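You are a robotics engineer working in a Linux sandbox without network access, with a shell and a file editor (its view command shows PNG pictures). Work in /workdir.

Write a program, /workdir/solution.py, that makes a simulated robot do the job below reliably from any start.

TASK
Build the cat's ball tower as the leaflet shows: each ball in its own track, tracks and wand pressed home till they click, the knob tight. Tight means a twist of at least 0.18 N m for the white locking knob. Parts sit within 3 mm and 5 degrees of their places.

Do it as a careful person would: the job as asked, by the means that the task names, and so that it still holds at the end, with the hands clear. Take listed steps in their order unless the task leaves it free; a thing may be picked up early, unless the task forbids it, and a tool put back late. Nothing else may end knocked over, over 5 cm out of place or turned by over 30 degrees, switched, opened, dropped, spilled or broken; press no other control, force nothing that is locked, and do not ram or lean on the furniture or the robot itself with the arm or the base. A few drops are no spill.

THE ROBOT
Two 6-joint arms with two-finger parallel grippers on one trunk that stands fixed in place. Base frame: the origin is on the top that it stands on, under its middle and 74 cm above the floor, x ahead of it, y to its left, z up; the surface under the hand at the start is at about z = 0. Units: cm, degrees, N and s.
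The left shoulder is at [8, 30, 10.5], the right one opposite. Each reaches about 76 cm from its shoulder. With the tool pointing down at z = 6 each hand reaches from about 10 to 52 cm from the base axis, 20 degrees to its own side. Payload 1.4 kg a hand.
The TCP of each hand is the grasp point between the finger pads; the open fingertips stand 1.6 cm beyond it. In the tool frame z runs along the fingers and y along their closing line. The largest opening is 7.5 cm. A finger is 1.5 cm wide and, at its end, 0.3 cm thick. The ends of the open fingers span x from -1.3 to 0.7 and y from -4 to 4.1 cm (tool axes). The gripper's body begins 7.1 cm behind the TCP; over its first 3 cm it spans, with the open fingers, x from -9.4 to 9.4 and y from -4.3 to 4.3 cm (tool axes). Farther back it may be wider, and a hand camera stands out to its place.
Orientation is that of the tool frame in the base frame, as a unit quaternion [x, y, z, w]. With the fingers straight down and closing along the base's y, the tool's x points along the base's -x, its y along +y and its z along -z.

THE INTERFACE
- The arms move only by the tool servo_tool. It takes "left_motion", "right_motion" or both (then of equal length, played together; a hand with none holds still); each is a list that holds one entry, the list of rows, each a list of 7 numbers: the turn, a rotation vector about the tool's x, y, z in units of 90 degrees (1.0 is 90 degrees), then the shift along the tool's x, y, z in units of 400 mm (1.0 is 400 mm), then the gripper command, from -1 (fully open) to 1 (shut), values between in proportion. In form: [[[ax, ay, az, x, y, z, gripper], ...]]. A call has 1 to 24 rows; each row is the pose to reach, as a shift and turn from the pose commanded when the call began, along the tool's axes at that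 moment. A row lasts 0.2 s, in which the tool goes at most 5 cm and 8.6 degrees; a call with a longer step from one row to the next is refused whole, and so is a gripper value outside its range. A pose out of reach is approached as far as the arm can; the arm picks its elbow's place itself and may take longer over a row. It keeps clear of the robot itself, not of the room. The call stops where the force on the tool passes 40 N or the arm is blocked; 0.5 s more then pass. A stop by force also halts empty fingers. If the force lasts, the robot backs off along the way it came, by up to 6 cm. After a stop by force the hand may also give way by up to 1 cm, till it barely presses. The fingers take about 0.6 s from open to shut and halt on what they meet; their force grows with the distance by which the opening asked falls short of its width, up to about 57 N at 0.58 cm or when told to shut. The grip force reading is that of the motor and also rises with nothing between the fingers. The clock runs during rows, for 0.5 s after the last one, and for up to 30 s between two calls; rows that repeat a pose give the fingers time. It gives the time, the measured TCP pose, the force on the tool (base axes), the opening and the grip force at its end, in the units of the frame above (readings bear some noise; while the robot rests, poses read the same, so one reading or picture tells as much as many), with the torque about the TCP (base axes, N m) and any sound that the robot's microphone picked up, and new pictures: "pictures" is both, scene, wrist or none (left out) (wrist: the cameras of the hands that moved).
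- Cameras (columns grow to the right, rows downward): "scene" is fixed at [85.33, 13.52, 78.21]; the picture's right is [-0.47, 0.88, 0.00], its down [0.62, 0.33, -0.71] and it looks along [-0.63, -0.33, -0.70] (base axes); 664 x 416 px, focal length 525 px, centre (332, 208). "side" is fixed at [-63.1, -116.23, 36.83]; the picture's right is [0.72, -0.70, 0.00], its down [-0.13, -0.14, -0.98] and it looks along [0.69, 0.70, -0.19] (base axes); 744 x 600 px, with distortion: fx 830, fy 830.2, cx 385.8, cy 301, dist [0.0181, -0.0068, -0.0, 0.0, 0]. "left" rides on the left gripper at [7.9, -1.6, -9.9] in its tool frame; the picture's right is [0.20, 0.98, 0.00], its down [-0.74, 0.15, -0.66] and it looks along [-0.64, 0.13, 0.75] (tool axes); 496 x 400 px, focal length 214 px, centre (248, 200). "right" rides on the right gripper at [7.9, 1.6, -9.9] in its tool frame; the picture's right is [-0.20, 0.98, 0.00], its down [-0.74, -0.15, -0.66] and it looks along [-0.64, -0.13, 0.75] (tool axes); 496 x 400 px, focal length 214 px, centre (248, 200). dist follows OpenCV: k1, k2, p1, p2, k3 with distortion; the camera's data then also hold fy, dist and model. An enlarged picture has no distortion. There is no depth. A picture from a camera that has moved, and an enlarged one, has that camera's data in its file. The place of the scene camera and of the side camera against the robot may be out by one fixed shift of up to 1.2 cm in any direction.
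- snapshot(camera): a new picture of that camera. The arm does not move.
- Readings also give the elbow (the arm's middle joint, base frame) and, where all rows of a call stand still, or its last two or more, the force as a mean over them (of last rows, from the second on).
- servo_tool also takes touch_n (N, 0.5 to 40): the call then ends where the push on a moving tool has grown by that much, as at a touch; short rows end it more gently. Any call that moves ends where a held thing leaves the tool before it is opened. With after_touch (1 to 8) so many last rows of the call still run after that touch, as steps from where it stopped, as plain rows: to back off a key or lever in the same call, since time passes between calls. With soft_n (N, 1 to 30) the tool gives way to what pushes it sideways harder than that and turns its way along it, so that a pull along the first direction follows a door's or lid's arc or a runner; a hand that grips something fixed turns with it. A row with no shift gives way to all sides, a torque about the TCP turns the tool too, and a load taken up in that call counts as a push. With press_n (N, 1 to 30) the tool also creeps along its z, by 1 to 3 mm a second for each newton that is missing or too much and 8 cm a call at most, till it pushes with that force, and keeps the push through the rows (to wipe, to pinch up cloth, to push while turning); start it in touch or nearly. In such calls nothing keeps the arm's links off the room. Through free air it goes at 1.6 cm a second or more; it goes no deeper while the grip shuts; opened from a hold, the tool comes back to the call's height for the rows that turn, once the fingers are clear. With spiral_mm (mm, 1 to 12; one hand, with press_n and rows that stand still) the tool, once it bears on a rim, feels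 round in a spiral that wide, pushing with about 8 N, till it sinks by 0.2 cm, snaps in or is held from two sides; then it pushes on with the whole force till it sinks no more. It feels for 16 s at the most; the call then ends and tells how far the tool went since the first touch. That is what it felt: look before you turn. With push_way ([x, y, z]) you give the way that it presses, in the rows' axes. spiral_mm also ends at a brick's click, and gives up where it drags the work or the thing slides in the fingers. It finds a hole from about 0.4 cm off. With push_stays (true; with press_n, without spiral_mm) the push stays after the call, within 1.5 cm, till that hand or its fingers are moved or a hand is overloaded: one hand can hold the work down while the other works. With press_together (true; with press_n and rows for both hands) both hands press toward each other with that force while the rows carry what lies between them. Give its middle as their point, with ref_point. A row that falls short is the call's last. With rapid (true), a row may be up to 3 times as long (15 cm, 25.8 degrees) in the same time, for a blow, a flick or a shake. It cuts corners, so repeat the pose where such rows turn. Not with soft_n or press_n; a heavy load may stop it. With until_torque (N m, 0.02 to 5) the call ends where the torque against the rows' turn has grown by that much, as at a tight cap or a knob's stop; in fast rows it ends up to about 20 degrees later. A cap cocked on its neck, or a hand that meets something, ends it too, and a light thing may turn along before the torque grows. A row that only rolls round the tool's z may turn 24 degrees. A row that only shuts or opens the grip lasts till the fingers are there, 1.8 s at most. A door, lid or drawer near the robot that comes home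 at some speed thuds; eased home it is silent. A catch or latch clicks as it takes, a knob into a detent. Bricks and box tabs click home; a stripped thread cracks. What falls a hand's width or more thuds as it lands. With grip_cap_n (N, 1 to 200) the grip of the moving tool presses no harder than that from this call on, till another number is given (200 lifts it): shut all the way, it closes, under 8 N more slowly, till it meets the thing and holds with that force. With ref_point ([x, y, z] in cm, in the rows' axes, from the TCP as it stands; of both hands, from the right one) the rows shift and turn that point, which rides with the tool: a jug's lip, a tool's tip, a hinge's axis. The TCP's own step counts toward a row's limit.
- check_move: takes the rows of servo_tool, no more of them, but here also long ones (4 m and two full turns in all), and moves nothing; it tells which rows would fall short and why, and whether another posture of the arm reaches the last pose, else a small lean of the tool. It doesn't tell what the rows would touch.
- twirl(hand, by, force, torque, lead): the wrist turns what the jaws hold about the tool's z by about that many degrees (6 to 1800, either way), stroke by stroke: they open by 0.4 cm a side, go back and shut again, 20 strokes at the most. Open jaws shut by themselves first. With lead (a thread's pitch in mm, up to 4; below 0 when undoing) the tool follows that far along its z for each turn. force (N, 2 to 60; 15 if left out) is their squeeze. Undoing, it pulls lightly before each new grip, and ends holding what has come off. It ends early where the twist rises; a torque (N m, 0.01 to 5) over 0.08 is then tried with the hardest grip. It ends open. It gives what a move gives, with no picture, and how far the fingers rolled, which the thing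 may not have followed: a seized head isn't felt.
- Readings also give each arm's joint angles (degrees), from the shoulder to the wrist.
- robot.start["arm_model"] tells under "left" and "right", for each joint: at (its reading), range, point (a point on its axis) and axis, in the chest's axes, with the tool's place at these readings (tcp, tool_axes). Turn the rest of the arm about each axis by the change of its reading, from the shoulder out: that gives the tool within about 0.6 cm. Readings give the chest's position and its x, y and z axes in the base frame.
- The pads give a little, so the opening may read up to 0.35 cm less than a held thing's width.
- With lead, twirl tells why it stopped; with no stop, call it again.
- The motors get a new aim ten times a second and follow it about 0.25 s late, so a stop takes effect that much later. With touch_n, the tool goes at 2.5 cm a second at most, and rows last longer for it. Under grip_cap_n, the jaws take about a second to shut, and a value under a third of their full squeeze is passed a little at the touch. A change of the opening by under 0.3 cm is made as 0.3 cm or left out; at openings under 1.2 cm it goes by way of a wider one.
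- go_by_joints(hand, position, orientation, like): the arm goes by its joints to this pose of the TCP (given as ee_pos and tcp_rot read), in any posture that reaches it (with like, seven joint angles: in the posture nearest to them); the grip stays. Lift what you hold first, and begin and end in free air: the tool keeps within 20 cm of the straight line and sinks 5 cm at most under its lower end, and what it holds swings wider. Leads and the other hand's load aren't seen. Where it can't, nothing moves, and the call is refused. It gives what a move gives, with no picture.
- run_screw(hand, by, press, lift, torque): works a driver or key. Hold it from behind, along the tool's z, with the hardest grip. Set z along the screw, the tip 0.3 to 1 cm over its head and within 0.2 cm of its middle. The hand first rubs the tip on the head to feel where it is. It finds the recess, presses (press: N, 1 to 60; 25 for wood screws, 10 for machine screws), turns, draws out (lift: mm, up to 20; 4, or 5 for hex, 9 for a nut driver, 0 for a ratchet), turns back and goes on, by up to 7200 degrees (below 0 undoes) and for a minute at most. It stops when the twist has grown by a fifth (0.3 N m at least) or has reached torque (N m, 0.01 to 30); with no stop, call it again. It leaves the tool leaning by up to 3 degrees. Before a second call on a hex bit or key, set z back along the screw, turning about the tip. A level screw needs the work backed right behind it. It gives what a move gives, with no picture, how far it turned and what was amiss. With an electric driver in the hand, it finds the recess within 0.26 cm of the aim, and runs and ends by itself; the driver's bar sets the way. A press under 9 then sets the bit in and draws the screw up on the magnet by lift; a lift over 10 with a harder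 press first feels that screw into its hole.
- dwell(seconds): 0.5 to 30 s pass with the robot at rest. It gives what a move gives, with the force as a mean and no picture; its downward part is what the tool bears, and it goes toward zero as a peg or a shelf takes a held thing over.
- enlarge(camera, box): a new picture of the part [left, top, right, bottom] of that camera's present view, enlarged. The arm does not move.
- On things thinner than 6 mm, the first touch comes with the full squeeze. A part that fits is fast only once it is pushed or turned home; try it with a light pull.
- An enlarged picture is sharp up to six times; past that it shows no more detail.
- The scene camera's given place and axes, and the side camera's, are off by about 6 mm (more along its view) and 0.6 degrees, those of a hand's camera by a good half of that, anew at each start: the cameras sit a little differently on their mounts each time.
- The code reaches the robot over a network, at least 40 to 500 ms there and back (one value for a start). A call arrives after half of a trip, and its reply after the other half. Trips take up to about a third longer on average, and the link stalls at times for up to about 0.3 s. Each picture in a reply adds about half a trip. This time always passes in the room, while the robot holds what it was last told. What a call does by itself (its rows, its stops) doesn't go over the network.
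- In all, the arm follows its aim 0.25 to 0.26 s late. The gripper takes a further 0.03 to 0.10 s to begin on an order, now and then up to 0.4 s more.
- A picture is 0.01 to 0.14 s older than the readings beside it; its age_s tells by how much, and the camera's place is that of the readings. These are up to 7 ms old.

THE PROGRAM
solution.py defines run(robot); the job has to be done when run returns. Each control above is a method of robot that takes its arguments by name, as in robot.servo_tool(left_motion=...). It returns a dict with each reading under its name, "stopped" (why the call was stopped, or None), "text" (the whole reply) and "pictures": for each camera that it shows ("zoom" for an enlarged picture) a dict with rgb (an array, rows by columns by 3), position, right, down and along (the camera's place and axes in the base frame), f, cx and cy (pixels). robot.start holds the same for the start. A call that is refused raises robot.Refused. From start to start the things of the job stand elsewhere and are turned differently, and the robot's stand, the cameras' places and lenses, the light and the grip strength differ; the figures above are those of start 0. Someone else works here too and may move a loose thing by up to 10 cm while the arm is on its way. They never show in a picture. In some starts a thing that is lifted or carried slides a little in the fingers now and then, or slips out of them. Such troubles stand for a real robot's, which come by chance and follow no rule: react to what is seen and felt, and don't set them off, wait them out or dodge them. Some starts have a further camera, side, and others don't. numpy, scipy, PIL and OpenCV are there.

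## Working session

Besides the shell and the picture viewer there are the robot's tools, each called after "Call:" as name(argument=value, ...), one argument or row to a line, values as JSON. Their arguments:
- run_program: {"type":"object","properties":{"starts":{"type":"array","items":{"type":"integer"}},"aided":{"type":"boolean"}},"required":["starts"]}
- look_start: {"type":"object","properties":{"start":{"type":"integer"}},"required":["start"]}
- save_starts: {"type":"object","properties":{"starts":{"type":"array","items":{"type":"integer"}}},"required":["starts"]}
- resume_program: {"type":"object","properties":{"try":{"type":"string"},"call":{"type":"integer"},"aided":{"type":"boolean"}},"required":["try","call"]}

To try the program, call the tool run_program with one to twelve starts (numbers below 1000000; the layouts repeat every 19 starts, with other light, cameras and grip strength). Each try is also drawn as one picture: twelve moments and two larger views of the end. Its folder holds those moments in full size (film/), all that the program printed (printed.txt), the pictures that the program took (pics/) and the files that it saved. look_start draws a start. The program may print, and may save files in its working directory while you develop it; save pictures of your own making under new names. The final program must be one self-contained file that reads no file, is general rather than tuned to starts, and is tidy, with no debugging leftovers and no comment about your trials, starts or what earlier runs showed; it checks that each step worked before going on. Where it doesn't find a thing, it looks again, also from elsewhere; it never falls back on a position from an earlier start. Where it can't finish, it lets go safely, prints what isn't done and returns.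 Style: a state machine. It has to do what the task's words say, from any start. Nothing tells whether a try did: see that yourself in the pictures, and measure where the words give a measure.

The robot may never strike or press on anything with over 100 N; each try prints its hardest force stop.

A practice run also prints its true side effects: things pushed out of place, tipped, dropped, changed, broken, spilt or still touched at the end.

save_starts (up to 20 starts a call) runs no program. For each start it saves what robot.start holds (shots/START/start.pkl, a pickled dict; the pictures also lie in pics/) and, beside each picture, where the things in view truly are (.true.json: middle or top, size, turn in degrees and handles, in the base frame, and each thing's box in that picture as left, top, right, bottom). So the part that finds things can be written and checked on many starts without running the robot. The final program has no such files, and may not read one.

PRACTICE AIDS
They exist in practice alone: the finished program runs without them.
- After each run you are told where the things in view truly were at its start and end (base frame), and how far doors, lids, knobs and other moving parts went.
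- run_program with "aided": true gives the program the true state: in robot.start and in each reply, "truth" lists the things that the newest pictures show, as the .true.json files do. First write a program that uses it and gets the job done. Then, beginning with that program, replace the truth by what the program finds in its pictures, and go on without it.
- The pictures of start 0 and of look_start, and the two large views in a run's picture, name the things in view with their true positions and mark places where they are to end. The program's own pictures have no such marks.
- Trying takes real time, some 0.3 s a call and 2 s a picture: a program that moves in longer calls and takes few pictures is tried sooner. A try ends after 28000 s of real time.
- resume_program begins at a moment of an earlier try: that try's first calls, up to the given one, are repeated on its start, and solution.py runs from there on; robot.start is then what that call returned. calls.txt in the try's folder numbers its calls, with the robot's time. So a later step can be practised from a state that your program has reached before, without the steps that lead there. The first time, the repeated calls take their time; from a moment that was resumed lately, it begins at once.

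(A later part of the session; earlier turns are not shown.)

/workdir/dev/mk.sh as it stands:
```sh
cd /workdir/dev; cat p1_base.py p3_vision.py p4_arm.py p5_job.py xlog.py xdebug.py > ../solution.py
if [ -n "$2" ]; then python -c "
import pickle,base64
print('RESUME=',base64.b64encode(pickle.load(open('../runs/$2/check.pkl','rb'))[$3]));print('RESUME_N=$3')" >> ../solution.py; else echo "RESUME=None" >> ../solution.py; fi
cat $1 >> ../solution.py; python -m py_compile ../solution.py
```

Call:
run_program(
  starts=[100,101,102,103,104,105,106,107],
  aided=true,
)

```text
start 100: the program crashed; ended at 17 s after 11 calls; force stops 0; side effects: none; picture: runs/025_start100/film.png
truly, at the start (base frame, cm): purple track foot middle [23.7, -4.4, 3.0], turned 127.0 degrees; yellow track ball middle [20.9, -32.7, 2.2], turned -95.0 degrees; pink track ball middle [20.3, -40.7, 2.2], turned -95.0 degrees; green track ball middle [21.6, -24.8, 2.2], turned -95.0 degrees; blue track cover middle [36.2, 34.5, 1.3], turned -92.0 degrees; teal track middle [23.0, 25.4, 3.2], turned -92.0 degrees; orange track middle [34.8, -28.9, 4.1], turned -95.0 degrees; white locking knob middle [29.2, -41.5, 1.7], turned -95.0 degrees; red teaser wand middle [38.7, -42.7, 5.2], turned -95.0 degrees; white track tray middle [28.1, 28.8, 0.6], turned -92.0 degrees; purple t-shirt middle [59.2, 43.8, 4.4], its own corners (two of the hem, then the upper outer ends) [[49.8, 43.0, 0.3], [60.2, 45.6, 0.2], [51.1, 30.9, 1.2], [52.3, 49.7, 0.1]], the middle of its top edge [70.2, 40.6, 0.5], 12% lying open; grey ball tray middle [30.4, -33.5, 0.9], turned -95.0 degrees; teal lever tray middle [55.0, 45.4, -13.9], turned -90.0 degrees; ball tower leaflet middle [57.8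, -6.0, 13.3], turned -87.0 degrees
truly, at the end (base frame, cm): purple track foot middle [23.7, -4.4, 3.0], turned 127.0 degrees; yellow track ball middle [20.9, -32.7, 2.2], turned -95.0 degrees; pink track ball middle [20.3, -40.7, 2.2], turned -95.0 degrees; green track ball middle [21.6, -24.8, 2.2], turned -95.0 degrees; blue track cover middle [36.2, 34.5, 1.3], turned -92.0 degrees; teal track middle [23.0, 25.4, 3.2], turned -92.0 degrees; orange track middle [34.8, -28.9, 4.1], turned -95.0 degrees; white locking knob middle [29.2, -41.5, 1.7], turned -95.0 degrees; red teaser wand middle [38.7, -42.7, 5.2], turned -95.0 degrees; grey ball tray middle [30.4, -33.5, 0.9], turned -95.0 degrees; white track tray middle [28.1, 28.8, 0.6], turned -92.0 degrees
Traceback (most recent call last):
  File "solution.py", line 1409, in run
    Job(robot).run()
    ~~~~~~~~~~~~~~^^
  File "solution.py", line 851, in run
    state = self.step(state)
  File "solution.py", line 855, in step
    return getattr(self, state)()
           ~~~~~~~~~~~~~~~~~~~~^^
  File "solution.py", line 1129, in survey
    place = None if name == "knob" else self.measure(arm, picture, name, rough)
                                        ~~~~~~~~~~~~^^^^^^^^^^^^^^^^^^^^^^^^^^^
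  File "solution.py", line 906, in measure
    fit = Fit(picture, shapes, pose(None, rough), spread or ((1.0, 0.7, 2 * DEG) if large else (1.0, 0.3, 0.3 * DEG)), riders)
  File "solution.py", line 1439, in __init__
    t=f'{R.n} {shapes[0].colour}{len(shapes)} sup {s.support:.2f} col {s.colour:.2f} seen {s.seen:.2f} sd {s.doubt:.2f} {s.tilt_doubt/DEG:.2f}'
         ^^^
AttributeError: 'NoneType' object has no attribute 'n'

start 101: the program crashed; ended at 20 s after 11 calls; force stops 0; side effects: none; picture: runs/025_start101/film.png
truly, at the start (base frame, cm): purple track foot middle [23.7, -30.1, 3.0], turned -86.0 degrees; yellow track ball middle [21.3, -55.6, 2.2], turned -89.0 degrees; pink track ball middle [21.4, -63.6, 2.2], turned -89.0 degrees; green track ball middle [21.2, -47.6, 2.2], turned -89.0 degrees; blue track cover middle [37.2, 2.1, 1.3], turned -109.0 degrees; teal track middle [22.0, -2.6, 3.2], turned -109.0 degrees; orange track middle [34.7, -50.5, 4.1], turned -89.0 degrees; white locking knob middle [30.4, -63.5, 1.7], turned -89.0 degrees; red teaser wand middle [39.9, -63.9, 5.2], turned -89.0 degrees; ball tower leaflet middle [57.9, -25.3, 13.3], turned -90.0 degrees; purple t-shirt middle [59.2, 23.8, 4.4], its own corners (two of the hem, then the upper outer ends) [[49.8, 23.0, 0.3], [60.2, 25.6, 0.2], [51.1, 10.9, 1.2], [52.3, 29.7, 0.1]], the middle of its top edge [70.2, 20.6, 0.5], 12% lying open; grey ball tray middle [30.8, -55.5, 0.9], turned -89.0 degrees; white track tray middle [27.9, -1.0, 0.6], turned -109.0 degrees; orange storey tray middle [55.0, 25.4, -27.9], turned -90.0 degrees; game token middle [80.0, -40.0, -0.3], turned 90.0 degrees; game token middle [80.0, -40.0, -0.8], turned 60.0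 degrees
truly, at the end (base frame, cm): purple track foot middle [23.7, -30.1, 3.0], turned -86.0 degrees; yellow track ball middle [21.3, -55.6, 2.2], turned -89.0 degrees; pink track ball middle [21.4, -63.6, 2.2], turned -89.0 degrees; green track ball middle [21.2, -47.6, 2.2], turned -89.0 degrees; blue track cover middle [37.2, 2.1, 1.3], turned -109.0 degrees; teal track middle [22.0, -2.6, 3.2], turned -109.0 degrees; orange track middle [34.7, -50.5, 4.1], turned -89.0 degrees; white locking knob middle [30.4, -63.5, 1.7], turned -89.0 degrees; red teaser wand middle [39.9, -63.9, 5.2], turned -89.0 degrees; ball tower leaflet middle [57.9, -25.3, 13.3], turned -90.0 degrees; grey ball tray middle [30.8, -55.5, 0.9], turned -89.0 degrees; white track tray middle [27.9, -1.0, 0.6], turned -109.0 degrees; game token middle [80.0, -40.0, -0.3], turned 90.0 degrees; game token middle [80.0, -40.0, -0.8], turned 60.0 degrees; game token middle [80.0, -40.0, -1.2], turned 30.0 degrees; game token middle [80.0, -40.0, -1.7], turned 0.0 degrees
Traceback (most recent call last):
  File "solution.py", line 1409, in run
    Job(robot).run()
    ~~~~~~~~~~~~~~^^
  File "solution.py", line 851, in run
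    state = self.step(state)
  File "solution.py", line 855, in step
    return getattr(self, state)()
           ~~~~~~~~~~~~~~~~~~~~^^
  File "solution.py", line 1129, in survey
    place = None if name == "knob" else self.measure(arm, picture, name, rough)
                                        ~~~~~~~~~~~~^^^^^^^^^^^^^^^^^^^^^^^^^^^
  File "solution.py", line 906, in measure
    fit = Fit(picture, shapes, pose(None, rough), spread or ((1.0, 0.7, 2 * DEG) if large else (1.0, 0.3, 0.3 * DEG)), riders)
  File "solution.py", line 1439, in __init__
    t=f'{R.n} {shapes[0].colour}{len(shapes)} sup {s.support:.2f} col {s.colour:.2f} seen {s.seen:.2f} sd {s.doubt:.2f} {s.tilt_doubt/DEG:.2f}'
         ^^^
AttributeError: 'NoneType' object has no attribute 'n'

start 102: the program crashed; ended at 19 s after 11 calls; force stops 0; side effects: none; picture: runs/025_start102/film.png
truly, at the start (base frame, cm): purple track foot middle [27.8, -25.6, 3.0], turned 47.0 degrees; yellow track ball middle [20.8, -55.8, 2.2], turned -88.0 degrees; pink track ball middle [21.1, -63.8, 2.2], turned -88.0 degrees; green track ball middle [20.5, -47.8, 2.2], turned -88.0 degrees; blue track cover middle [32.9, 14.7, 1.3], turned -72.0 degrees; teal track middle [23.7, 1.7, 3.2], turned -72.0 degrees; orange track middle [34.1, -50.3, 4.1], turned -88.0 degrees; white locking knob middle [30.1, -63.5, 1.7], turned -88.0 degrees; red teaser wand middle [39.6, -63.6, 5.2], turned -88.0 degrees; ball tower leaflet middle [58.5, -29.6, 13.3], turned -91.0 degrees; purple t-shirt middle [59.2, 23.8, 4.4], its own corners (two of the hem, then the upper outer ends) [[49.8, 23.0, 0.3], [60.2, 25.6, 0.2], [51.1, 10.9, 1.2], [52.3, 29.7, 0.1]], the middle of its top edge [70.2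, 20.6, 0.5], 12% lying open; white track tray middle [27.3, 6.6, 0.6], turned -72.0 degrees; grey ball tray middle [30.3, -55.4, 0.9], turned -88.0 degrees; mainboard middle [22.0, 23.4, -25.5], turned -90.0 degrees; black mainboard tray middle [25.0, 25.4, -27.8], turned -90.0 degrees; beige component tray middle [25.0, -29.8, -27.6], turned -90.0 degrees
truly, at the end (base frame, cm): purple track foot middle [27.8, -25.6, 3.0], turned 47.0 degrees; yellow track ball middle [20.8, -55.8, 2.2], turned -88.0 degrees; pink track ball middle [21.1, -63.8, 2.2], turned -88.0 degrees; green track ball middle [20.5, -47.8, 2.2], turned -88.0 degrees; blue track cover middle [32.9, 14.7, 1.3], turned -72.0 degrees; teal track middle [23.7, 1.7, 3.2], turned -72.0 degrees; orange track middle [34.1, -50.3, 4.1], turned -88.0 degrees; white locking knob middle [30.1, -63.5, 1.7], turned -88.0 degrees; red teaser wand middle [39.6, -63.6, 5.2], turned -88.0 degrees; ball tower leaflet middle [58.5, -29.6, 13.3], turned -91.0 degrees; grey ball tray middle [30.3, -55.4, 0.9], turned -88.0 degrees; white track tray middle [27.3, 6.6, 0.6], turned -72.0 degrees; beige component tray middle [25.0, -29.8, -27.6], turned -90.0 degrees; game token middle [80.0, -40.0, -0.3], turned 90.0 degrees; game token middle [80.0, -40.0, -0.8], turned 60.0 degrees; game token middle [80.0, -40.0, -1.2], turned 30.0 degrees
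Traceback (most recent call last):
  File "solution.py", line 1409, in run
    Job(robot).run()
    ~~~~~~~~~~~~~~^^
  File "solution.py", line 851, in run
    state = self.step(state)
  File "solution.py", line 855, in step
    return getattr(self, state)()
           ~~~~~~~~~~~~~~~~~~~~^^
  File "solution.py", line 1129, in survey
    place = None if name == "knob" else self.measure(arm, picture, name, rough)
                                        ~~~~~~~~~~~~^^^^^^^^^^^^^^^^^^^^^^^^^^^
  File "solution.py", line 906, in measure
    fit = Fit(picture, shapes, pose(None, rough), spread or ((1.0, 0.7, 2 * DEG) if large else (1.0, 0.3, 0.3 * DEG)), riders)
  File "solution.py", line 1439, in __init__
    t=f'{R.n} {shapes[0].colour}{len(shapes)} sup {s.support:.2f} col {s.colour:.2f} seen {s.seen:.2f} sd {s.doubt:.2f} {s.tilt_doubt/DEG:.2f}'
         ^^^
AttributeError: 'NoneType' object has no attribute 'n'

start 103: the program crashed; ended at 17 s after 11 calls; force stops 0; side effects: none; picture: runs/025_start103/film.png
truly, at the start (base frame, cm): purple track foot middle [28.7, 11.6, 3.0], turned 124.0 degrees; yellow track ball middle [18.7, -15.5, 2.2], turned -91.0 degrees; pink track ball middle [18.6, -23.5, 2.2], turned -91.0 degrees; green track ball middle [18.8, -7.5, 2.2], turned -91.0 degrees; blue track cover middle [38.9, 46.2, 1.3], turned -92.0 degrees; teal track middle [25.7, 37.3, 3.2], turned -92.0 degrees; orange track middle [32.2, -10.6, 4.1], turned -91.0 degrees; white locking knob middle [27.6, -23.6, 1.7], turned -91.0 degrees; red teaser wand middle [37.1, -24.2, 5.2], turned -91.0 degrees; white track tray middle [30.9, 40.6, 0.6], turned -92.0 degrees; grey ball tray middle [28.2, -15.6, 0.9], turned -91.0 degrees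; ball tower leaflet middle [58.4, 14.3, 13.3], turned -90.0 degrees; purple t-shirt middle [59.2, 63.8, 4.4], its own corners (two of the hem, then the upper outer ends) [[49.8, 63.0, 0.3], [60.2, 65.6, 0.2], [51.1, 50.9, 1.2], [52.3, 69.7, 0.1]], the middle of its top edge [70.2, 60.6, 0.5], 12% lying open; model tower middle [83.0, 33.0, 0.6], turned -172.0 degrees
truly, at the end (base frame, cm): purple track foot middle [28.7, 11.6, 3.0], turned 124.0 degrees; yellow track ball middle [18.7, -15.5, 2.2], turned -91.0 degrees; pink track ball middle [18.6, -23.5, 2.2], turned -91.0 degrees; green track ball middle [18.8, -7.5, 2.2], turned -91.0 degrees; blue track cover middle [38.9, 46.2, 1.3], turned -92.0 degrees; teal track middle [25.7, 37.3, 3.2], turned -92.0 degrees; orange track middle [32.2, -10.6, 4.1], turned -91.0 degrees; white locking knob middle [27.6, -23.6, 1.7], turned -91.0 degrees; red teaser wand middle [37.1, -24.2, 5.2], turned -91.0 degrees; grey ball tray middle [28.2, -15.6, 0.9], turned -91.0 degrees; white track tray middle [30.9, 40.6, 0.6], turned -92.0 degrees
Traceback (most recent call last):
  File "solution.py", line 1409, in run
    Job(robot).run()
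    ~~~~~~~~~~~~~~^^
  File "solution.py", line 851, in run
    state = self.step(state)
  File "solution.py", line 855, in step
    return getattr(self, state)()
           ~~~~~~~~~~~~~~~~~~~~^^
  File "solution.py", line 1129, in survey
    place = None if name == "knob" else self.measure(arm, picture, name, rough)
                                        ~~~~~~~~~~~~^^^^^^^^^^^^^^^^^^^^^^^^^^^
  File "solution.py", line 906, in measure
    fit = Fit(picture, shapes, pose(None, rough), spread or ((1.0, 0.7, 2 * DEG) if large else (1.0, 0.3, 0.3 * DEG)), riders)
  File "solution.py", line 1439, in __init__
    t=f'{R.n} {shapes[0].colour}{len(shapes)} sup {s.support:.2f} col {s.colour:.2f} seen {s.seen:.2f} sd {s.doubt:.2f} {s.tilt_doubt/DEG:.2f}'
         ^^^
AttributeError: 'NoneType' object has no attribute 'n'

start 104: the program crashed; ended at 20 s after 11 calls; force stops 0; side effects: none; picture: runs/025_start104/film.png
truly, at the start (base frame, cm): purple track foot middle [24.4, 17.8, 3.0], turned 33.0 degrees; yellow track ball middle [18.7, -15.8, 2.2], turned -82.0 degrees; pink track ball middle [19.8, -23.8, 2.2], turned -82.0 degrees; green track ball middle [17.6, -7.9, 2.2], turned -82.0 degrees; blue track cover middle [38.8, 52.0, 1.3], turned -92.0 degrees; teal track middle [25.7, 43.1, 3.2], turned -92.0 degrees; orange track middle [31.3, -9.0, 4.1], turned -82.0 degrees; white locking knob middle [28.7, -22.5, 1.7], turned -82.0 degrees; red teaser wand middle [38.2, -21.7, 5.2], turned -82.0 degrees; ball tower leaflet middle [57.2, 15.7, 13.3], turned -91.0 degrees; white track tray middle [30.8, 46.3, 0.6], turned -92.0 degrees; grey ball tray middle [28.1, -14.5, 0.9], turned -82.0 degrees; purple t-shirt middle [59.2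, 63.8, 4.4], its own corners (two of the hem, then the upper outer ends) [[49.8, 63.0, 0.3], [60.2, 65.6, 0.2], [51.1, 50.9, 1.2], [52.3, 69.7, 0.1]], the middle of its top edge [70.2, 60.6, 0.5], 12% lying open; test frame middle [25.0, 37.8, -26.7], turned -90.0 degrees; red memory module middle [19.5, 19.7, -26.4], turned -90.0 degrees; model tower middle [83.0, 33.0, 0.6], turned -172.0 degrees
truly, at the end (base frame, cm): purple track foot middle [24.4, 17.8, 3.0], turned 33.0 degrees; yellow track ball middle [18.7, -15.8, 2.2], turned -82.0 degrees; pink track ball middle [19.8, -23.8, 2.2], turned -82.0 degrees; green track ball middle [17.6, -7.9, 2.2], turned -82.0 degrees; blue track cover middle [38.8, 52.0, 1.3], turned -92.0 degrees; teal track middle [25.7, 43.1, 3.2], turned -92.0 degrees; orange track middle [31.3, -9.0, 4.1], turned -82.0 degrees; white locking knob middle [28.7, -22.5, 1.7], turned -82.0 degrees; red teaser wand middle [38.2, -21.7, 5.2], turned -82.0 degrees; grey ball tray middle [28.1, -14.5, 0.9], turned -82.0 degrees; white track tray middle [30.8, 46.3, 0.6], turned -92.0 degrees; mainboard middle [22.0, 63.4, -25.5], turned -90.0 degrees
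Traceback (most recent call last):
  File "solution.py", line 1409, in run
    Job(robot).run()
    ~~~~~~~~~~~~~~^^
  File "solution.py", line 851, in run
    state = self.step(state)
  File "solution.py", line 855, in step
    return getattr(self, state)()
           ~~~~~~~~~~~~~~~~~~~~^^
  File "solution.py", line 1129, in survey
    place = None if name == "knob" else self.measure(arm, picture, name, rough)
                                        ~~~~~~~~~~~~^^^^^^^^^^^^^^^^^^^^^^^^^^^
  File "solution.py", line 906, in measure
    fit = Fit(picture, shapes, pose(None, rough), spread or ((1.0, 0.7, 2 * DEG) if large else (1.0, 0.3, 0.3 * DEG)), riders)
  File "solution.py", line 1439, in __init__
    t=f'{R.n} {shapes[0].colour}{len(shapes)} sup {s.support:.2f} col {s.colour:.2f} seen {s.seen:.2f} sd {s.doubt:.2f} {s.tilt_doubt/DEG:.2f}'
         ^^^
AttributeError: 'NoneType' object has no attribute 'n'

start 105: the program crashed; ended at 18 s after 11 calls; force stops 0; side effects: none; picture: runs/025_start105/film.png
truly, at the start (base frame, cm): purple track foot middle [30.4, 16.8, 3.0], turned 30.0 degrees; yellow track ball middle [17.1, -14.9, 2.2], turned -89.0 degrees; pink track ball middle [17.3, -22.9, 2.2], turned -89.0 degrees; green track ball middle [17.0, -6.9, 2.2], turned -89.0 degrees; blue track cover middle [38.2, 50.3, 1.3], turned -96.0 degrees; teal track middle [24.5, 42.3, 3.2], turned -96.0 degrees; orange track middle [30.5, -9.7, 4.1], turned -89.0 degrees; white locking knob middle [26.3, -22.7, 1.7], turned -89.0 degrees; red teaser wand middle [35.8, -23.1, 5.2], turned -89.0 degrees; white track tray middle [29.8, 45.2, 0.6], turned -96.0 degrees; grey ball tray middle [26.6, -14.7, 0.9], turned -89.0 degrees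; ball tower leaflet middle [58.2, 14.3, 13.3], turned -89.0 degrees; purple t-shirt middle [59.2, 63.8, 4.4], its own corners (two of the hem, then the upper outer ends) [[49.8, 63.0, 0.3], [60.2, 65.6, 0.2], [51.1, 50.9, 1.2], [52.3, 69.7, 0.1]], the middle of its top edge [70.2, 60.6, 0.5], 12% lying open
truly, at the end (base frame, cm): purple track foot middle [30.4, 16.8, 3.0], turned 30.0 degrees; yellow track ball middle [17.1, -14.9, 2.2], turned -89.0 degrees; pink track ball middle [17.3, -22.9, 2.2], turned -89.0 degrees; green track ball middle [17.0, -6.9, 2.2], turned -89.0 degrees; blue track cover middle [38.2, 50.3, 1.3], turned -96.0 degrees; teal track middle [24.5, 42.3, 3.2], turned -96.0 degrees; orange track middle [30.5, -9.7, 4.1], turned -89.0 degrees; white locking knob middle [26.3, -22.7, 1.7], turned -89.0 degrees; red teaser wand middle [35.8, -23.1, 5.2], turned -89.0 degrees; grey ball tray middle [26.6, -14.7, 0.9], turned -89.0 degrees; white track tray middle [29.8, 45.2, 0.6], turned -96.0 degrees
Traceback (most recent call last):
  File "solution.py", line 1409, in run
    Job(robot).run()
    ~~~~~~~~~~~~~~^^
  File "solution.py", line 851, in run
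    state = self.step(state)
  File "solution.py", line 855, in step
    return getattr(self, state)()
           ~~~~~~~~~~~~~~~~~~~~^^
  File "solution.py", line 1129, in survey
    place = None if name == "knob" else self.measure(arm, picture, name, rough)
                                        ~~~~~~~~~~~~^^^^^^^^^^^^^^^^^^^^^^^^^^^
  File "solution.py", line 906, in measure
    fit = Fit(picture, shapes, pose(None, rough), spread or ((1.0, 0.7, 2 * DEG) if large else (1.0, 0.3, 0.3 * DEG)), riders)
  File "solution.py", line 1439, in __init__
    t=f'{R.n} {shapes[0].colour}{len(shapes)} sup {s.support:.2f} col {s.colour:.2f} seen {s.seen:.2f} sd {s.doubt:.2f} {s.tilt_doubt/DEG:.2f}'
         ^^^
AttributeError: 'NoneType' object has no attribute 'n'

start 106: the program crashed; ended at 21 s after 11 calls; force stops 0; side effects: none; picture: runs/025_start106/film.png
truly, at the start (base frame, cm): purple track foot middle [26.2, 14.2, 3.0], turned -86.0 degrees; yellow track ball middle [19.5, -14.2, 2.2], turned -92.0 degrees; pink track ball middle [19.1, -22.2, 2.2], turned -92.0 degrees; green track ball middle [19.8, -6.2, 2.2], turned -92.0 degrees; blue track cover middle [34.4, 55.4, 1.3], turned -86.0 degrees; teal track middle [22.3, 45.0, 3.2], turned -86.0 degrees; orange track middle [33.1, -9.7, 4.1], turned -92.0 degrees; white locking knob middle [28.1, -22.5, 1.7], turned -92.0 degrees; red teaser wand middle [37.6, -23.4, 5.2], turned -92.0 degrees; ball tower leaflet middle [58.3, 17.0, 13.3], turned -87.0 degrees; grey ball tray middle [28.9, -14.6, 0.9], turned -92.0 degrees; white track tray middle [27.0, 48.8, 0.6], turned -86.0 degrees; purple t-shirt middle [59.2, 63.8, 4.4], its own corners (two of the hem, then the upper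 outer ends) [[49.8, 63.0, 0.3], [60.2, 65.6, 0.2], [51.1, 50.9, 1.2], [52.3, 69.7, 0.1]], the middle of its top edge [70.2, 60.6, 0.5], 12% lying open; model tower middle [83.0, 33.0, 0.6], turned -172.0 degrees
truly, at the end (base frame, cm): purple track foot middle [26.2, 14.2, 3.0], turned -86.0 degrees; yellow track ball middle [19.5, -14.2, 2.2], turned -92.0 degrees; pink track ball middle [19.1, -22.2, 2.2], turned -92.0 degrees; green track ball middle [19.8, -6.2, 2.2], turned -92.0 degrees; blue track cover middle [34.4, 55.4, 1.3], turned -86.0 degrees; teal track middle [22.3, 45.0, 3.2], turned -86.0 degrees; orange track middle [33.1, -9.7, 4.1], turned -92.0 degrees; white locking knob middle [28.1, -22.5, 1.7], turned -92.0 degrees; red teaser wand middle [37.6, -23.4, 5.2], turned -92.0 degrees; white track tray middle [27.0, 48.8, 0.6], turned -86.0 degrees; grey ball tray middle [28.9, -14.6, 0.9], turned -92.0 degrees
Traceback (most recent call last):
  File "solution.py", line 1409, in run
    Job(robot).run()
    ~~~~~~~~~~~~~~^^
  File "solution.py", line 851, in run
    state = self.step(state)
  File "solution.py", line 855, in step
    return getattr(self, state)()
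           ~~~~~~~~~~~~~~~~~~~~^^
  File "solution.py", line 1129, in survey
    place = None if name == "knob" else self.measure(arm, picture, name, rough)
                                        ~~~~~~~~~~~~^^^^^^^^^^^^^^^^^^^^^^^^^^^
  File "solution.py", line 906, in measure
    fit = Fit(picture, shapes, pose(None, rough), spread or ((1.0, 0.7, 2 * DEG) if large else (1.0, 0.3, 0.3 * DEG)), riders)
  File "solution.py", line 1439, in __init__
    t=f'{R.n} {shapes[0].colour}{len(shapes)} sup {s.support:.2f} col {s.colour:.2f} seen {s.seen:.2f} sd {s.doubt:.2f} {s.tilt_doubt/DEG:.2f}'
         ^^^
AttributeError: 'NoneType' object has no attribute 'n'

start 107: the program crashed; ended at 17 s after 11 calls; force stops 0; side effects: none; picture: runs/025_start107/film.png
truly, at the start (base frame, cm): purple track foot middle [24.0, -24.3, 3.0], turned 172.0 degrees; yellow track ball middle [18.2, -57.3, 2.2], turned -77.0 degrees; pink track ball middle [19.9, -65.1, 2.2], turned -77.0 degrees; green track ball middle [16.4, -49.5, 2.2], turned -77.0 degrees; blue track cover middle [36.6, 8.8, 1.3], turned -106.0 degrees; teal track middle [21.6, 3.3, 3.2], turned -106.0 degrees; orange track middle [30.3, -49.5, 4.1], turned -77.0 degrees; white locking knob middle [28.7, -63.2, 1.7], turned -77.0 degrees; red teaser wand middle [38.1, -61.6, 5.2], turned -77.0 degrees; ball tower leaflet middle [57.0, -22.9, 13.3], turned -89.0 degrees; purple t-shirt middle [59.2, 23.8, 4.4], its own corners (two of the hem, then the upper outer ends) [[49.8, 23.0, 0.3], [60.2, 25.6, 0.2], [51.1, 10.9, 1.2], [52.3, 29.7, 0.1]], the middle of its top edge [70.2, 20.6, 0.5], 12% lying open; white track tray middle [27.4, 5.2, 0.6], turned -106.0 degrees; grey ball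 tray middle [27.4, -55.3, 0.9], turned -77.0 degrees; beige component tray middle [25.0, -29.8, -27.6], turned -90.0 degrees; game token middle [80.0, -40.0, -0.3], turned 90.0 degrees; game token middle [80.0, -40.0, -0.8], turned 60.0 degrees
truly, at the end (base frame, cm): purple track foot middle [24.0, -24.3, 3.0], turned 172.0 degrees; yellow track ball middle [18.2, -57.3, 2.2], turned -77.0 degrees; pink track ball middle [19.9, -65.1, 2.2], turned -77.0 degrees; green track ball middle [16.4, -49.5, 2.2], turned -77.0 degrees; blue track cover middle [36.6, 8.8, 1.3], turned -106.0 degrees; teal track middle [21.6, 3.3, 3.2], turned -106.0 degrees; orange track middle [30.3, -49.5, 4.1], turned -77.0 degrees; white locking knob middle [28.7, -63.2, 1.7], turned -77.0 degrees; red teaser wand middle [38.1, -61.6, 5.2], turned -77.0 degrees; ball tower leaflet middle [57.0, -22.9, 13.3], turned -89.0 degrees; grey ball tray middle [27.4, -55.3, 0.9], turned -77.0 degrees; white track tray middle [27.4, 5.2, 0.6], turned -106.0 degrees; beige component tray middle [25.0, -29.8, -27.6], turned -90.0 degrees; game token middle [80.0, -40.0, -0.3], turned 90.0 degrees; game token middle [80.0, -40.0, -0.8], turned 60.0 degrees; game token middle [80.0, -40.0, -1.2], turned 30.0 degrees
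Traceback (most recent call last):
  File "solution.py", line 1409, in run
    Job(robot).run()
    ~~~~~~~~~~~~~~^^
  File "solution.py", line 851, in run
    state = self.step(state)
  File "solution.py", line 855, in step
    return getattr(self, state)()
           ~~~~~~~~~~~~~~~~~~~~^^
  File "solution.py", line 1129, in survey
    place = None if name == "knob" else self.measure(arm, picture, name, rough)
                                        ~~~~~~~~~~~~^^^^^^^^^^^^^^^^^^^^^^^^^^^
  File "solution.py", line 906, in measure
    fit = Fit(picture, shapes, pose(None, rough), spread or ((1.0, 0.7, 2 * DEG) if large else (1.0, 0.3, 0.3 * DEG)), riders)
  File "solution.py", line 1439, in __init__
    t=f'{R.n} {shapes[0].colour}{len(shapes)} sup {s.support:.2f} col {s.colour:.2f} seen {s.seen:.2f} sd {s.doubt:.2f} {s.tilt_doubt/DEG:.2f}'
         ^^^
AttributeError: 'NoneType' object has no attribute 'n'
```

```bash
cd /workdir/dev; sh mk.sh "xcommon.py x8.py"; grep -n "^def run\|^def main" ../solution.py
```

```text
1408:def run(robot):
1492:def run(robot):
1499:def main(s): loop(s)
1500:def main(s):
```

Call:
run_program(
  starts=[100,101,102,103,104,105],
  aided=true,
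)

```text
start 100: the program ran to its end; ended at 270 s after 156 calls; force stops 0; side effects: bt tray b is still touched; picture: runs/026_start100/film.png
truly, at the start (base frame, cm): purple track foot middle [23.7, -4.4, 3.0], turned 127.0 degrees; yellow track ball middle [20.9, -32.7, 2.2], turned -95.0 degrees; pink track ball middle [20.3, -40.7, 2.2], turned -95.0 degrees; green track ball middle [21.6, -24.8, 2.2], turned -95.0 degrees; blue track cover middle [36.2, 34.5, 1.3], turned -92.0 degrees; teal track middle [23.0, 25.4, 3.2], turned -92.0 degrees; orange track middle [34.8, -28.9, 4.1], turned -95.0 degrees; white locking knob middle [29.2, -41.5, 1.7], turned -95.0 degrees; red teaser wand middle [38.7, -42.7, 5.2], turned -95.0 degrees; white track tray middle [28.1, 28.8, 0.6], turned -92.0 degrees; purple t-shirt middle [59.2, 43.8, 4.4], its own corners (two of the hem, then the upper outer ends) [[49.8, 43.0, 0.3], [60.2, 45.6, 0.2], [51.1, 30.9, 1.2], [52.3, 49.7, 0.1]], the middle of its top edge [70.2, 40.6, 0.5], 12% lying open; grey ball tray middle [30.4, -33.5, 0.9], turned -95.0 degrees; teal lever tray middle [55.0, 45.4, -13.9], turned -90.0 degrees; ball tower leaflet middle [57.8, -6.0, 13.3], turned -87.0 degrees
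truly, at the end (base frame, cm): purple track foot middle [23.7, -4.4, 3.0], turned 127.0 degrees; yellow track ball middle [26.1, -39.1, 2.2], turned 64.0 degrees; pink track ball middle [17.2, -43.2, 2.2], turned -135.0 degrees; green track ball middle [24.2, -17.9, 1.8], turned -70.0 degrees; blue track cover middle [36.6, 31.0, 1.3], turned -99.0 degrees; teal track middle [26.9, 17.8, 3.9], turned -115.0 degrees; orange track middle [34.2, -28.9, 4.1], turned -94.0 degrees; white locking knob middle [28.6, -41.6, 1.7], turned -94.0 degrees; red teaser wand middle [38.4, -21.7, 1.6], turned 52.0 degrees; grey ball tray middle [29.9, -33.6, 0.9], turned -94.0 degrees; white track tray middle [28.1, 28.8, 0.6], turned -92.0 degrees
43 DROP wand mode 1 from [ 37.74 -25.94  20.15] before ([38.5, -42.8, 7.1], 1) -> ([38.8, -21.7, 1.6], 96)
59 DROP knob mode 0 from [ 27.85 -41.3   14.02] before ([29.2, -41.5, 3.8], 1) -> ([29.1, -41.5, 1.7], 0)
77 DROP cover mode 1 from [35.62 31.15 17.25] before ([35.9, 34.5, 3.0], 1) -> ([36.6, 31.0, 1.3], 0)
95 DROP green ball mode 1 from [ 23.33 -17.68  13.14] before ([21.5, -24.8, 4.8], 1) -> ([24.2, -17.9, 1.8], 2)
111 DROP pink ball mode 0 from [ 18.83 -40.15   9.24] before ([20.3, -40.8, 4.7], 7) -> ([17.8, -36.4, 2.2], 136)
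124 fail yellow ball Trouble('the yellow ball is not in the fingers')
131 fail orange track Trouble('the orange track is not where it was')
152 DROP teal track mode 1 from [25.8  17.59 11.48] before ([23.0, 25.4, 5.5], 0) -> ([26.9, 17.8, 3.9], 5)

start 101: the program ran to its end; ended at 343 s after 181 calls; force stops 0; side effects: none; picture: runs/026_start101/film.png
truly, at the start (base frame, cm): purple track foot middle [23.7, -30.1, 3.0], turned -86.0 degrees; yellow track ball middle [21.3, -55.6, 2.2], turned -89.0 degrees; pink track ball middle [21.4, -63.6, 2.2], turned -89.0 degrees; green track ball middle [21.2, -47.6, 2.2], turned -89.0 degrees; blue track cover middle [37.2, 2.1, 1.3], turned -109.0 degrees; teal track middle [22.0, -2.6, 3.2], turned -109.0 degrees; orange track middle [34.7, -50.5, 4.1], turned -89.0 degrees; white locking knob middle [30.4, -63.5, 1.7], turned -89.0 degrees; red teaser wand middle [39.9, -63.9, 5.2], turned -89.0 degrees; ball tower leaflet middle [57.9, -25.3, 13.3], turned -90.0 degrees; purple t-shirt middle [59.2, 23.8, 4.4], its own corners (two of the hem, then the upper outer ends) [[49.8, 23.0, 0.3], [60.2, 25.6, 0.2], [51.1, 10.9, 1.2], [52.3, 29.7, 0.1]], the middle of its top edge [70.2, 20.6, 0.5], 12% lying open; grey ball tray middle [30.8, -55.5, 0.9], turned -89.0 degrees; white track tray middle [27.9, -1.0, 0.6], turned -109.0 degrees; orange storey tray middle [55.0, 25.4, -27.9], turned -90.0 degrees; game token middle [80.0, -40.0, -0.3], turned 90.0 degrees; game token middle [80.0, -40.0, -0.8], turned 60.0 degrees
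truly, at the end (base frame, cm): purple track foot middle [23.7, -30.1, 3.0], turned -86.0 degrees; yellow track ball middle [21.1, -58.3, 2.2], turned -8.0 degrees; pink track ball middle [36.2, -63.6, 2.2], turned 72.0 degrees; green track ball middle [38.3, -60.8, 2.2], turned 54.0 degrees; blue track cover middle [37.5, 2.1, 1.3], turned -109.0 degrees; teal track middle [26.4, -10.2, 3.8], turned -125.0 degrees; orange track middle [34.8, -48.0, 4.5], turned -87.0 degrees; white locking knob middle [27.0, -60.7, 2.1], turned -6.0 degrees; red teaser wand middle [34.5, -35.7, 1.0], turned -16.0 degrees; grey ball tray middle [30.8, -55.5, 0.9], turned -89.0 degrees
44 DROP wand mode 1 from [ 34.19 -38.8   20.04] before ([39.8, -63.7, 6.6], 2) -> ([34.5, -35.7, 1.0], 86)
66 DROP knob mode 1 from [ 33.23 -52.47  18.05] before ([30.4, -63.5, 3.2], 1) -> ([25.3, -61.1, 2.1], 90)
87 DROP cover mode 0 from [37.13  1.82  6.58] before ([37.4, 2.1, 3.8], 1) -> ([37.5, 2.1, 1.3], 0)
105 DROP green ball mode 1 from [ 24.06 -40.91  12.67] before ([21.2, -47.6, 4.8], 5) -> ([38.3, -60.8, 2.2], 99)
122 DROP pink ball mode 0 from [ 21.32 -63.58   6.1 ] before ([21.3, -63.4, 4.4], 1) -> ([36.2, -63.6, 2.2], 114)
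138 DROP yellow ball mode 0 from [ 20.93 -55.55   8.78] before ([21.1, -55.5, 4.7], 2) -> ([21.1, -58.3, 2.2], 32)
158 DROP orange track mode 1 from [ 34.6  -47.99  12.5 ] before ([34.8, -50.4, 6.0], 0) -> ([34.8, -48.0, 4.5], 4)
178 DROP teal track mode 1 from [ 25.89 -10.75  10.98] before ([22.1, -2.6, 5.1], 0) -> ([26.4, -10.2, 3.8], 4)

start 102: the program ran to its end; ended at 319 s after 168 calls; force stops 0; side effects: none; picture: runs/026_start102/film.png
truly, at the start (base frame, cm): purple track foot middle [27.8, -25.6, 3.0], turned 47.0 degrees; yellow track ball middle [20.8, -55.8, 2.2], turned -88.0 degrees; pink track ball middle [21.1, -63.8, 2.2], turned -88.0 degrees; green track ball middle [20.5, -47.8, 2.2], turned -88.0 degrees; blue track cover middle [32.9, 14.7, 1.3], turned -72.0 degrees; teal track middle [23.7, 1.7, 3.2], turned -72.0 degrees; orange track middle [34.1, -50.3, 4.1], turned -88.0 degrees; white locking knob middle [30.1, -63.5, 1.7], turned -88.0 degrees; red teaser wand middle [39.6, -63.6, 5.2], turned -88.0 degrees; ball tower leaflet middle [58.5, -29.6, 13.3], turned -91.0 degrees; purple t-shirt middle [59.2, 23.8, 4.4], its own corners (two of the hem, then the upper outer ends) [[49.8, 23.0, 0.3], [60.2, 25.6, 0.2], [51.1, 10.9, 1.2], [52.3, 29.7, 0.1]], the middle of its top edge [70.2, 20.6, 0.5], 12% lying open; white track tray middle [27.3, 6.6, 0.6], turned -72.0 degrees; grey ball tray middle [30.3, -55.4, 0.9], turned -88.0 degrees; mainboard middle [22.0, 23.4, -25.5], turned -90.0 degrees; black mainboard tray middle [25.0, 25.4, -27.8], turned -90.0 degrees; beige component tray middle [25.0, -29.8, -27.6], turned -90.0 degrees
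truly, at the end (base frame, cm): purple track foot middle [27.8, -25.6, 3.0], turned 47.0 degrees; yellow track ball middle [30.3, -38.6, 1.8], turned -46.0 degrees; pink track ball middle [30.3, -48.1, 2.6], turned 37.0 degrees; green track ball middle [37.1, -61.3, 2.2], turned -80.0 degrees; blue track cover middle [37.6, 3.4, 1.3], turned -85.0 degrees; teal track middle [23.6, 1.7, 3.2], turned -72.0 degrees; orange track middle [34.0, -50.4, 4.1], turned -88.0 degrees; white locking knob middle [30.0, -63.6, 1.7], turned -89.0 degrees; red teaser wand middle [35.5, -56.8, 2.3], turned 32.0 degrees; grey ball tray middle [30.3, -55.4, 0.9], turned -88.0 degrees
truly, parts that move: brown mailer right outer wall turns from 90 (shut) to 0 (open) degrees: -0 at the start, -0 to -0 on the way, -0 at the end
45 DROP wand mode 0 from [ 38.49 -63.03  18.31] before ([39.4, -63.4, 6.5], 1) -> ([34.8, -57.3, 2.4], 96)
53 fail knob Trouble('the knob is not where it was')
78 DROP cover mode 1 from [35.31  2.52 16.99] before ([32.8, 14.7, 4.1], 0) -> ([37.6, 3.4, 1.3], 0)
94 DROP green ball mode 0 from [ 19.04 -47.47   9.13] before ([20.4, -47.7, 4.4], 4) -> ([37.1, -61.3, 2.2], 40)
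111 DROP pink ball mode 1 from [ 28.45 -51.94   9.8 ] before ([20.9, -63.4, 3.7], 5) -> ([30.4, -48.2, 2.6], 126)
131 DROP yellow ball mode 1 from [ 29.12 -38.53  10.86] before ([20.6, -55.6, 4.6], 4) -> ([30.3, -38.6, 1.8], 5)
147 DROP orange track mode 0 from [ 32.54 -49.91   8.  ] before ([34.1, -50.4, 5.9], 1) -> ([34.0, -50.4, 4.1], 0)
165 DROP teal track mode 0 from [21.6   1.76  4.31] before ([23.7, 1.7, 5.1], 1) -> ([23.6, 1.7, 3.2], 0)

start 103: the program ran to its end; ended at 329 s after 181 calls; force stops 0; side effects: none; picture: runs/026_start103/film.png
truly, at the start (base frame, cm): purple track foot middle [28.7, 11.6, 3.0], turned 124.0 degrees; yellow track ball middle [18.7, -15.5, 2.2], turned -91.0 degrees; pink track ball middle [18.6, -23.5, 2.2], turned -91.0 degrees; green track ball middle [18.8, -7.5, 2.2], turned -91.0 degrees; blue track cover middle [38.9, 46.2, 1.3], turned -92.0 degrees; teal track middle [25.7, 37.3, 3.2], turned -92.0 degrees; orange track middle [32.2, -10.6, 4.1], turned -91.0 degrees; white locking knob middle [27.6, -23.6, 1.7], turned -91.0 degrees; red teaser wand middle [37.1, -24.2, 5.2], turned -91.0 degrees; white track tray middle [30.9, 40.6, 0.6], turned -92.0 degrees; grey ball tray middle [28.2, -15.6, 0.9], turned -91.0 degrees; ball tower leaflet middle [58.4, 14.3, 13.3], turned -90.0 degrees; purple t-shirt middle [59.2, 63.8, 4.4], its own corners (two of the hem, then the upper outer ends) [[49.8, 63.0, 0.3], [60.2, 65.6, 0.2], [51.1, 50.9, 1.2], [52.3, 69.7, 0.1]], the middle of its top edge [70.2, 60.6, 0.5], 12% lying open; model tower middle [83.0, 33.0, 0.6], turned -172.0 degrees
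truly, at the end (base frame, cm): purple track foot middle [28.7, 11.6, 3.0], turned 124.0 degrees; yellow track ball middle [18.6, -23.5, 2.2], turned 70.0 degrees; pink track ball middle [34.6, -26.8, 2.2], turned 165.0 degrees; green track ball middle [15.3, 49.1, 1.8], turned -73.0 degrees; blue track cover middle [37.2, 22.7, 1.5], turned -131.0 degrees; teal track middle [25.7, 37.3, 3.2], turned -93.0 degrees; orange track middle [31.5, -0.2, 5.3], turned -85.0 degrees; white locking knob middle [29.5, -4.0, 3.2], turned -30.0 degrees; red teaser wand middle [46.5, -18.1, 1.0], turned -130.0 degrees; white track tray middle [30.9, 40.6, 0.6], turned -92.0 degrees; grey ball tray middle [28.2, -15.6, 0.9], turned -91.0 degrees
47 DROP wand mode 1 from [ 39.38 -13.95  20.67] before ([37.3, -24.2, 7.8], 1) -> ([46.5, -18.1, 1.0], 86)
70 DROP knob mode 1 from [ 30.07 -14.75  19.87] before ([27.5, -23.3, 3.2], 1) -> ([29.1, -13.6, 2.5], 96)
88 DROP cover mode 1 from [37.06 22.55 16.87] before ([38.6, 46.0, 3.1], 2) -> ([37.2, 22.7, 1.5], 7)
109 DROP green ball mode 1 from [23.07 -2.35 12.15] before ([18.6, -7.2, 4.2], 2) -> ([15.3, 49.1, 1.8], 66)
129 DROP pink ball mode 0 from [ 18.45 -24.46   4.38] before ([18.5, -23.5, 4.6], 4) -> ([24.4, -20.1, 2.2], 115)
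145 DROP yellow ball mode 0 from [ 18.94 -16.25   8.28] before ([18.6, -15.4, 4.4], 1) -> ([18.6, -23.5, 2.2], 111)
162 DROP orange track mode 1 from [31.99  0.9  12.92] before ([32.0, -10.7, 5.9], 1) -> ([31.5, -0.2, 5.3], 7)
179 DROP teal track mode 0 from [25.48 36.88  6.02] before ([25.6, 37.3, 5.4], 0) -> ([25.7, 37.3, 3.2], 0)

start 104: the program ran to its end; ended at 346 s after 182 calls; force stops 0; side effects: none; picture: runs/026_start104/film.png
truly, at the start (base frame, cm): purple track foot middle [24.4, 17.8, 3.0], turned 33.0 degrees; yellow track ball middle [18.7, -15.8, 2.2], turned -82.0 degrees; pink track ball middle [19.8, -23.8, 2.2], turned -82.0 degrees; green track ball middle [17.6, -7.9, 2.2], turned -82.0 degrees; blue track cover middle [38.8, 52.0, 1.3], turned -92.0 degrees; teal track middle [25.7, 43.1, 3.2], turned -92.0 degrees; orange track middle [31.3, -9.0, 4.1], turned -82.0 degrees; white locking knob middle [28.7, -22.5, 1.7], turned -82.0 degrees; red teaser wand middle [38.2, -21.7, 5.2], turned -82.0 degrees; ball tower leaflet middle [57.2, 15.7, 13.3], turned -91.0 degrees; white track tray middle [30.8, 46.3, 0.6], turned -92.0 degrees; grey ball tray middle [28.1, -14.5, 0.9], turned -82.0 degrees; purple t-shirt middle [59.2, 63.8, 4.4], its own corners (two of the hem, then the upper outer ends) [[49.8, 63.0, 0.3], [60.2, 65.6, 0.2], [51.1, 50.9, 1.2], [52.3, 69.7, 0.1]], the middle of its top edge [70.2, 60.6, 0.5], 12% lying open; test frame middle [25.0, 37.8, -26.7], turned -90.0 degrees; red memory module middle [19.5, 19.7, -26.4], turned -90.0 degrees; model tower middle [83.0, 33.0, 0.6], turned -172.0 degrees
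truly, at the end (base frame, cm): purple track foot middle [24.4, 17.8, 3.0], turned 33.0 degrees; yellow track ball middle [21.2, -8.0, 2.2], turned -90.0 degrees; pink track ball middle [29.0, 2.4, 1.8], turned -35.0 degrees; green track ball middle [16.8, -5.5, 2.2], turned 18.0 degrees; blue track cover middle [38.9, 52.1, 1.3], turned -92.0 degrees; teal track middle [25.9, 43.1, 3.2], turned -92.0 degrees; orange track middle [31.6, -9.2, 4.1], turned -82.0 degrees; white locking knob middle [28.5, -22.7, 1.7], turned -82.0 degrees; red teaser wand middle [38.1, -25.8, 1.5], turned 31.0 degrees; white track tray middle [30.8, 46.3, 0.6], turned -92.0 degrees; grey ball tray middle [28.1, -14.5, 0.9], turned -82.0 degrees
43 DROP wand mode 0 from [ 37.58 -21.68  20.26] before ([38.1, -21.7, 7.4], 1) -> ([38.1, -25.8, 1.5], 95)
59 DROP knob mode 0 from [ 27.81 -22.51   6.5 ] before ([28.5, -22.7, 4.2], 0) -> ([28.5, -22.7, 1.7], 0)
78 DROP cover mode 0 from [38.87 51.99 12.3 ] before ([38.7, 52.0, 3.1], 1) -> ([38.9, 52.1, 1.3], 0)
97 DROP green ball mode 0 from [17.61 -8.57  7.97] before ([17.6, -8.3, 4.7], 2) -> ([16.8, -5.5, 2.2], 125)
119 DROP pink ball mode 1 from [28.85 -1.83 11.82] before ([19.9, -23.6, 4.9], 16) -> ([59.0, 72.9, -13.0], 0)
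142 DROP yellow ball mode 1 from [23.74 -8.64 11.67] before ([18.8, -16.0, 5.3], 6) -> ([21.2, -8.0, 2.2], 75)
162 DROP orange track mode 0 from [31.83 -9.57  9.01] before ([31.6, -9.2, 7.3], 1) -> ([31.6, -9.2, 4.1], 0)
180 DROP teal track mode 0 from [25.75 43.08  9.72] before ([25.8, 43.1, 5.7], 0) -> ([25.9, 43.1, 3.2], 0)

start 105: the program ran to its end; ended at 370 s after 198 calls; force stops 0; side effects: bt ball yellow on the floor; picture: runs/026_start105/film.png
truly, at the start (base frame, cm): purple track foot middle [30.4, 16.8, 3.0], turned 30.0 degrees; yellow track ball middle [17.1, -14.9, 2.2], turned -89.0 degrees; pink track ball middle [17.3, -22.9, 2.2], turned -89.0 degrees; green track ball middle [17.0, -6.9, 2.2], turned -89.0 degrees; blue track cover middle [38.2, 50.3, 1.3], turned -96.0 degrees; teal track middle [24.5, 42.3, 3.2], turned -96.0 degrees; orange track middle [30.5, -9.7, 4.1], turned -89.0 degrees; white locking knob middle [26.3, -22.7, 1.7], turned -89.0 degrees; red teaser wand middle [35.8, -23.1, 5.2], turned -89.0 degrees; white track tray middle [29.8, 45.2, 0.6], turned -96.0 degrees; grey ball tray middle [26.6, -14.7, 0.9], turned -89.0 degrees; ball tower leaflet middle [58.2, 14.3, 13.3], turned -89.0 degrees; purple t-shirt middle [59.2, 63.8, 4.4], its own corners (two of the hem, then the upper outer ends) [[49.8, 63.0, 0.3], [60.2, 65.6, 0.2], [51.1, 50.9, 1.2], [52.3, 69.7, 0.1]], the middle of its top edge [70.2, 60.6, 0.5], 12% lying open
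truly, at the end (base frame, cm): purple track foot middle [30.4, 16.8, 3.0], turned 30.0 degrees; yellow track ball middle [-228.1, 24.1, -72.2], turned -48.0 degrees; pink track ball middle [26.1, -8.0, 2.6], turned -47.0 degrees; green track ball middle [16.2, 70.7, 1.8], turned -147.0 degrees; blue track cover middle [38.7, 33.2, 2.1], turned -119.0 degrees; teal track middle [30.6, 31.2, 5.0], turned -130.0 degrees; orange track middle [30.3, -9.4, 4.1], turned -89.0 degrees; white locking knob middle [38.6, -7.3, 2.1], turned -48.0 degrees; red teaser wand middle [25.1, -27.9, 1.5], turned -134.0 degrees; white track tray middle [29.8, 45.2, 0.6], turned -96.0 degrees; grey ball tray middle [26.6, -14.7, 0.9], turned -89.0 degrees
41 DROP wand mode 0 from [ 34.2  -23.62  11.84] before ([35.3, -23.3, 7.3], 2) -> ([25.1, -27.9, 1.5], 94)
67 DROP knob mode 1 from [33.43 -0.62 18.63] before ([26.1, -22.6, 4.5], 0) -> ([38.6, -7.3, 2.1], 92)
91 DROP cover mode 1 from [38.63 32.07 17.03] before ([37.8, 47.5, 3.3], 0) -> ([38.7, 33.2, 2.1], 0)
111 DROP green ball mode 0 from [16.48 -7.99  7.29] before ([17.2, -7.0, 4.4], 3) -> ([16.2, 70.7, 1.8], 136)
133 DROP pink ball mode 1 from [25.84 -8.41 11.22] before ([17.2, -22.9, 4.6], 4) -> ([26.4, -8.2, 2.6], 36)
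158 DROP yellow ball mode 0 from [ 16.51 -16.16   9.29] before ([17.2, -14.9, 5.4], 6) -> ([-206.0, 19.1, -72.2], 156)
176 DROP orange track mode 0 from [ 29.32 -10.58   5.3 ] before ([30.2, -9.4, 6.4], 1) -> ([30.3, -9.4, 4.1], 0)
196 DROP teal track mode 1 from [30.92 29.47 11.  ] before ([24.3, 42.2, 5.6], 0) -> ([30.6, 31.2, 5.0], 8)
```

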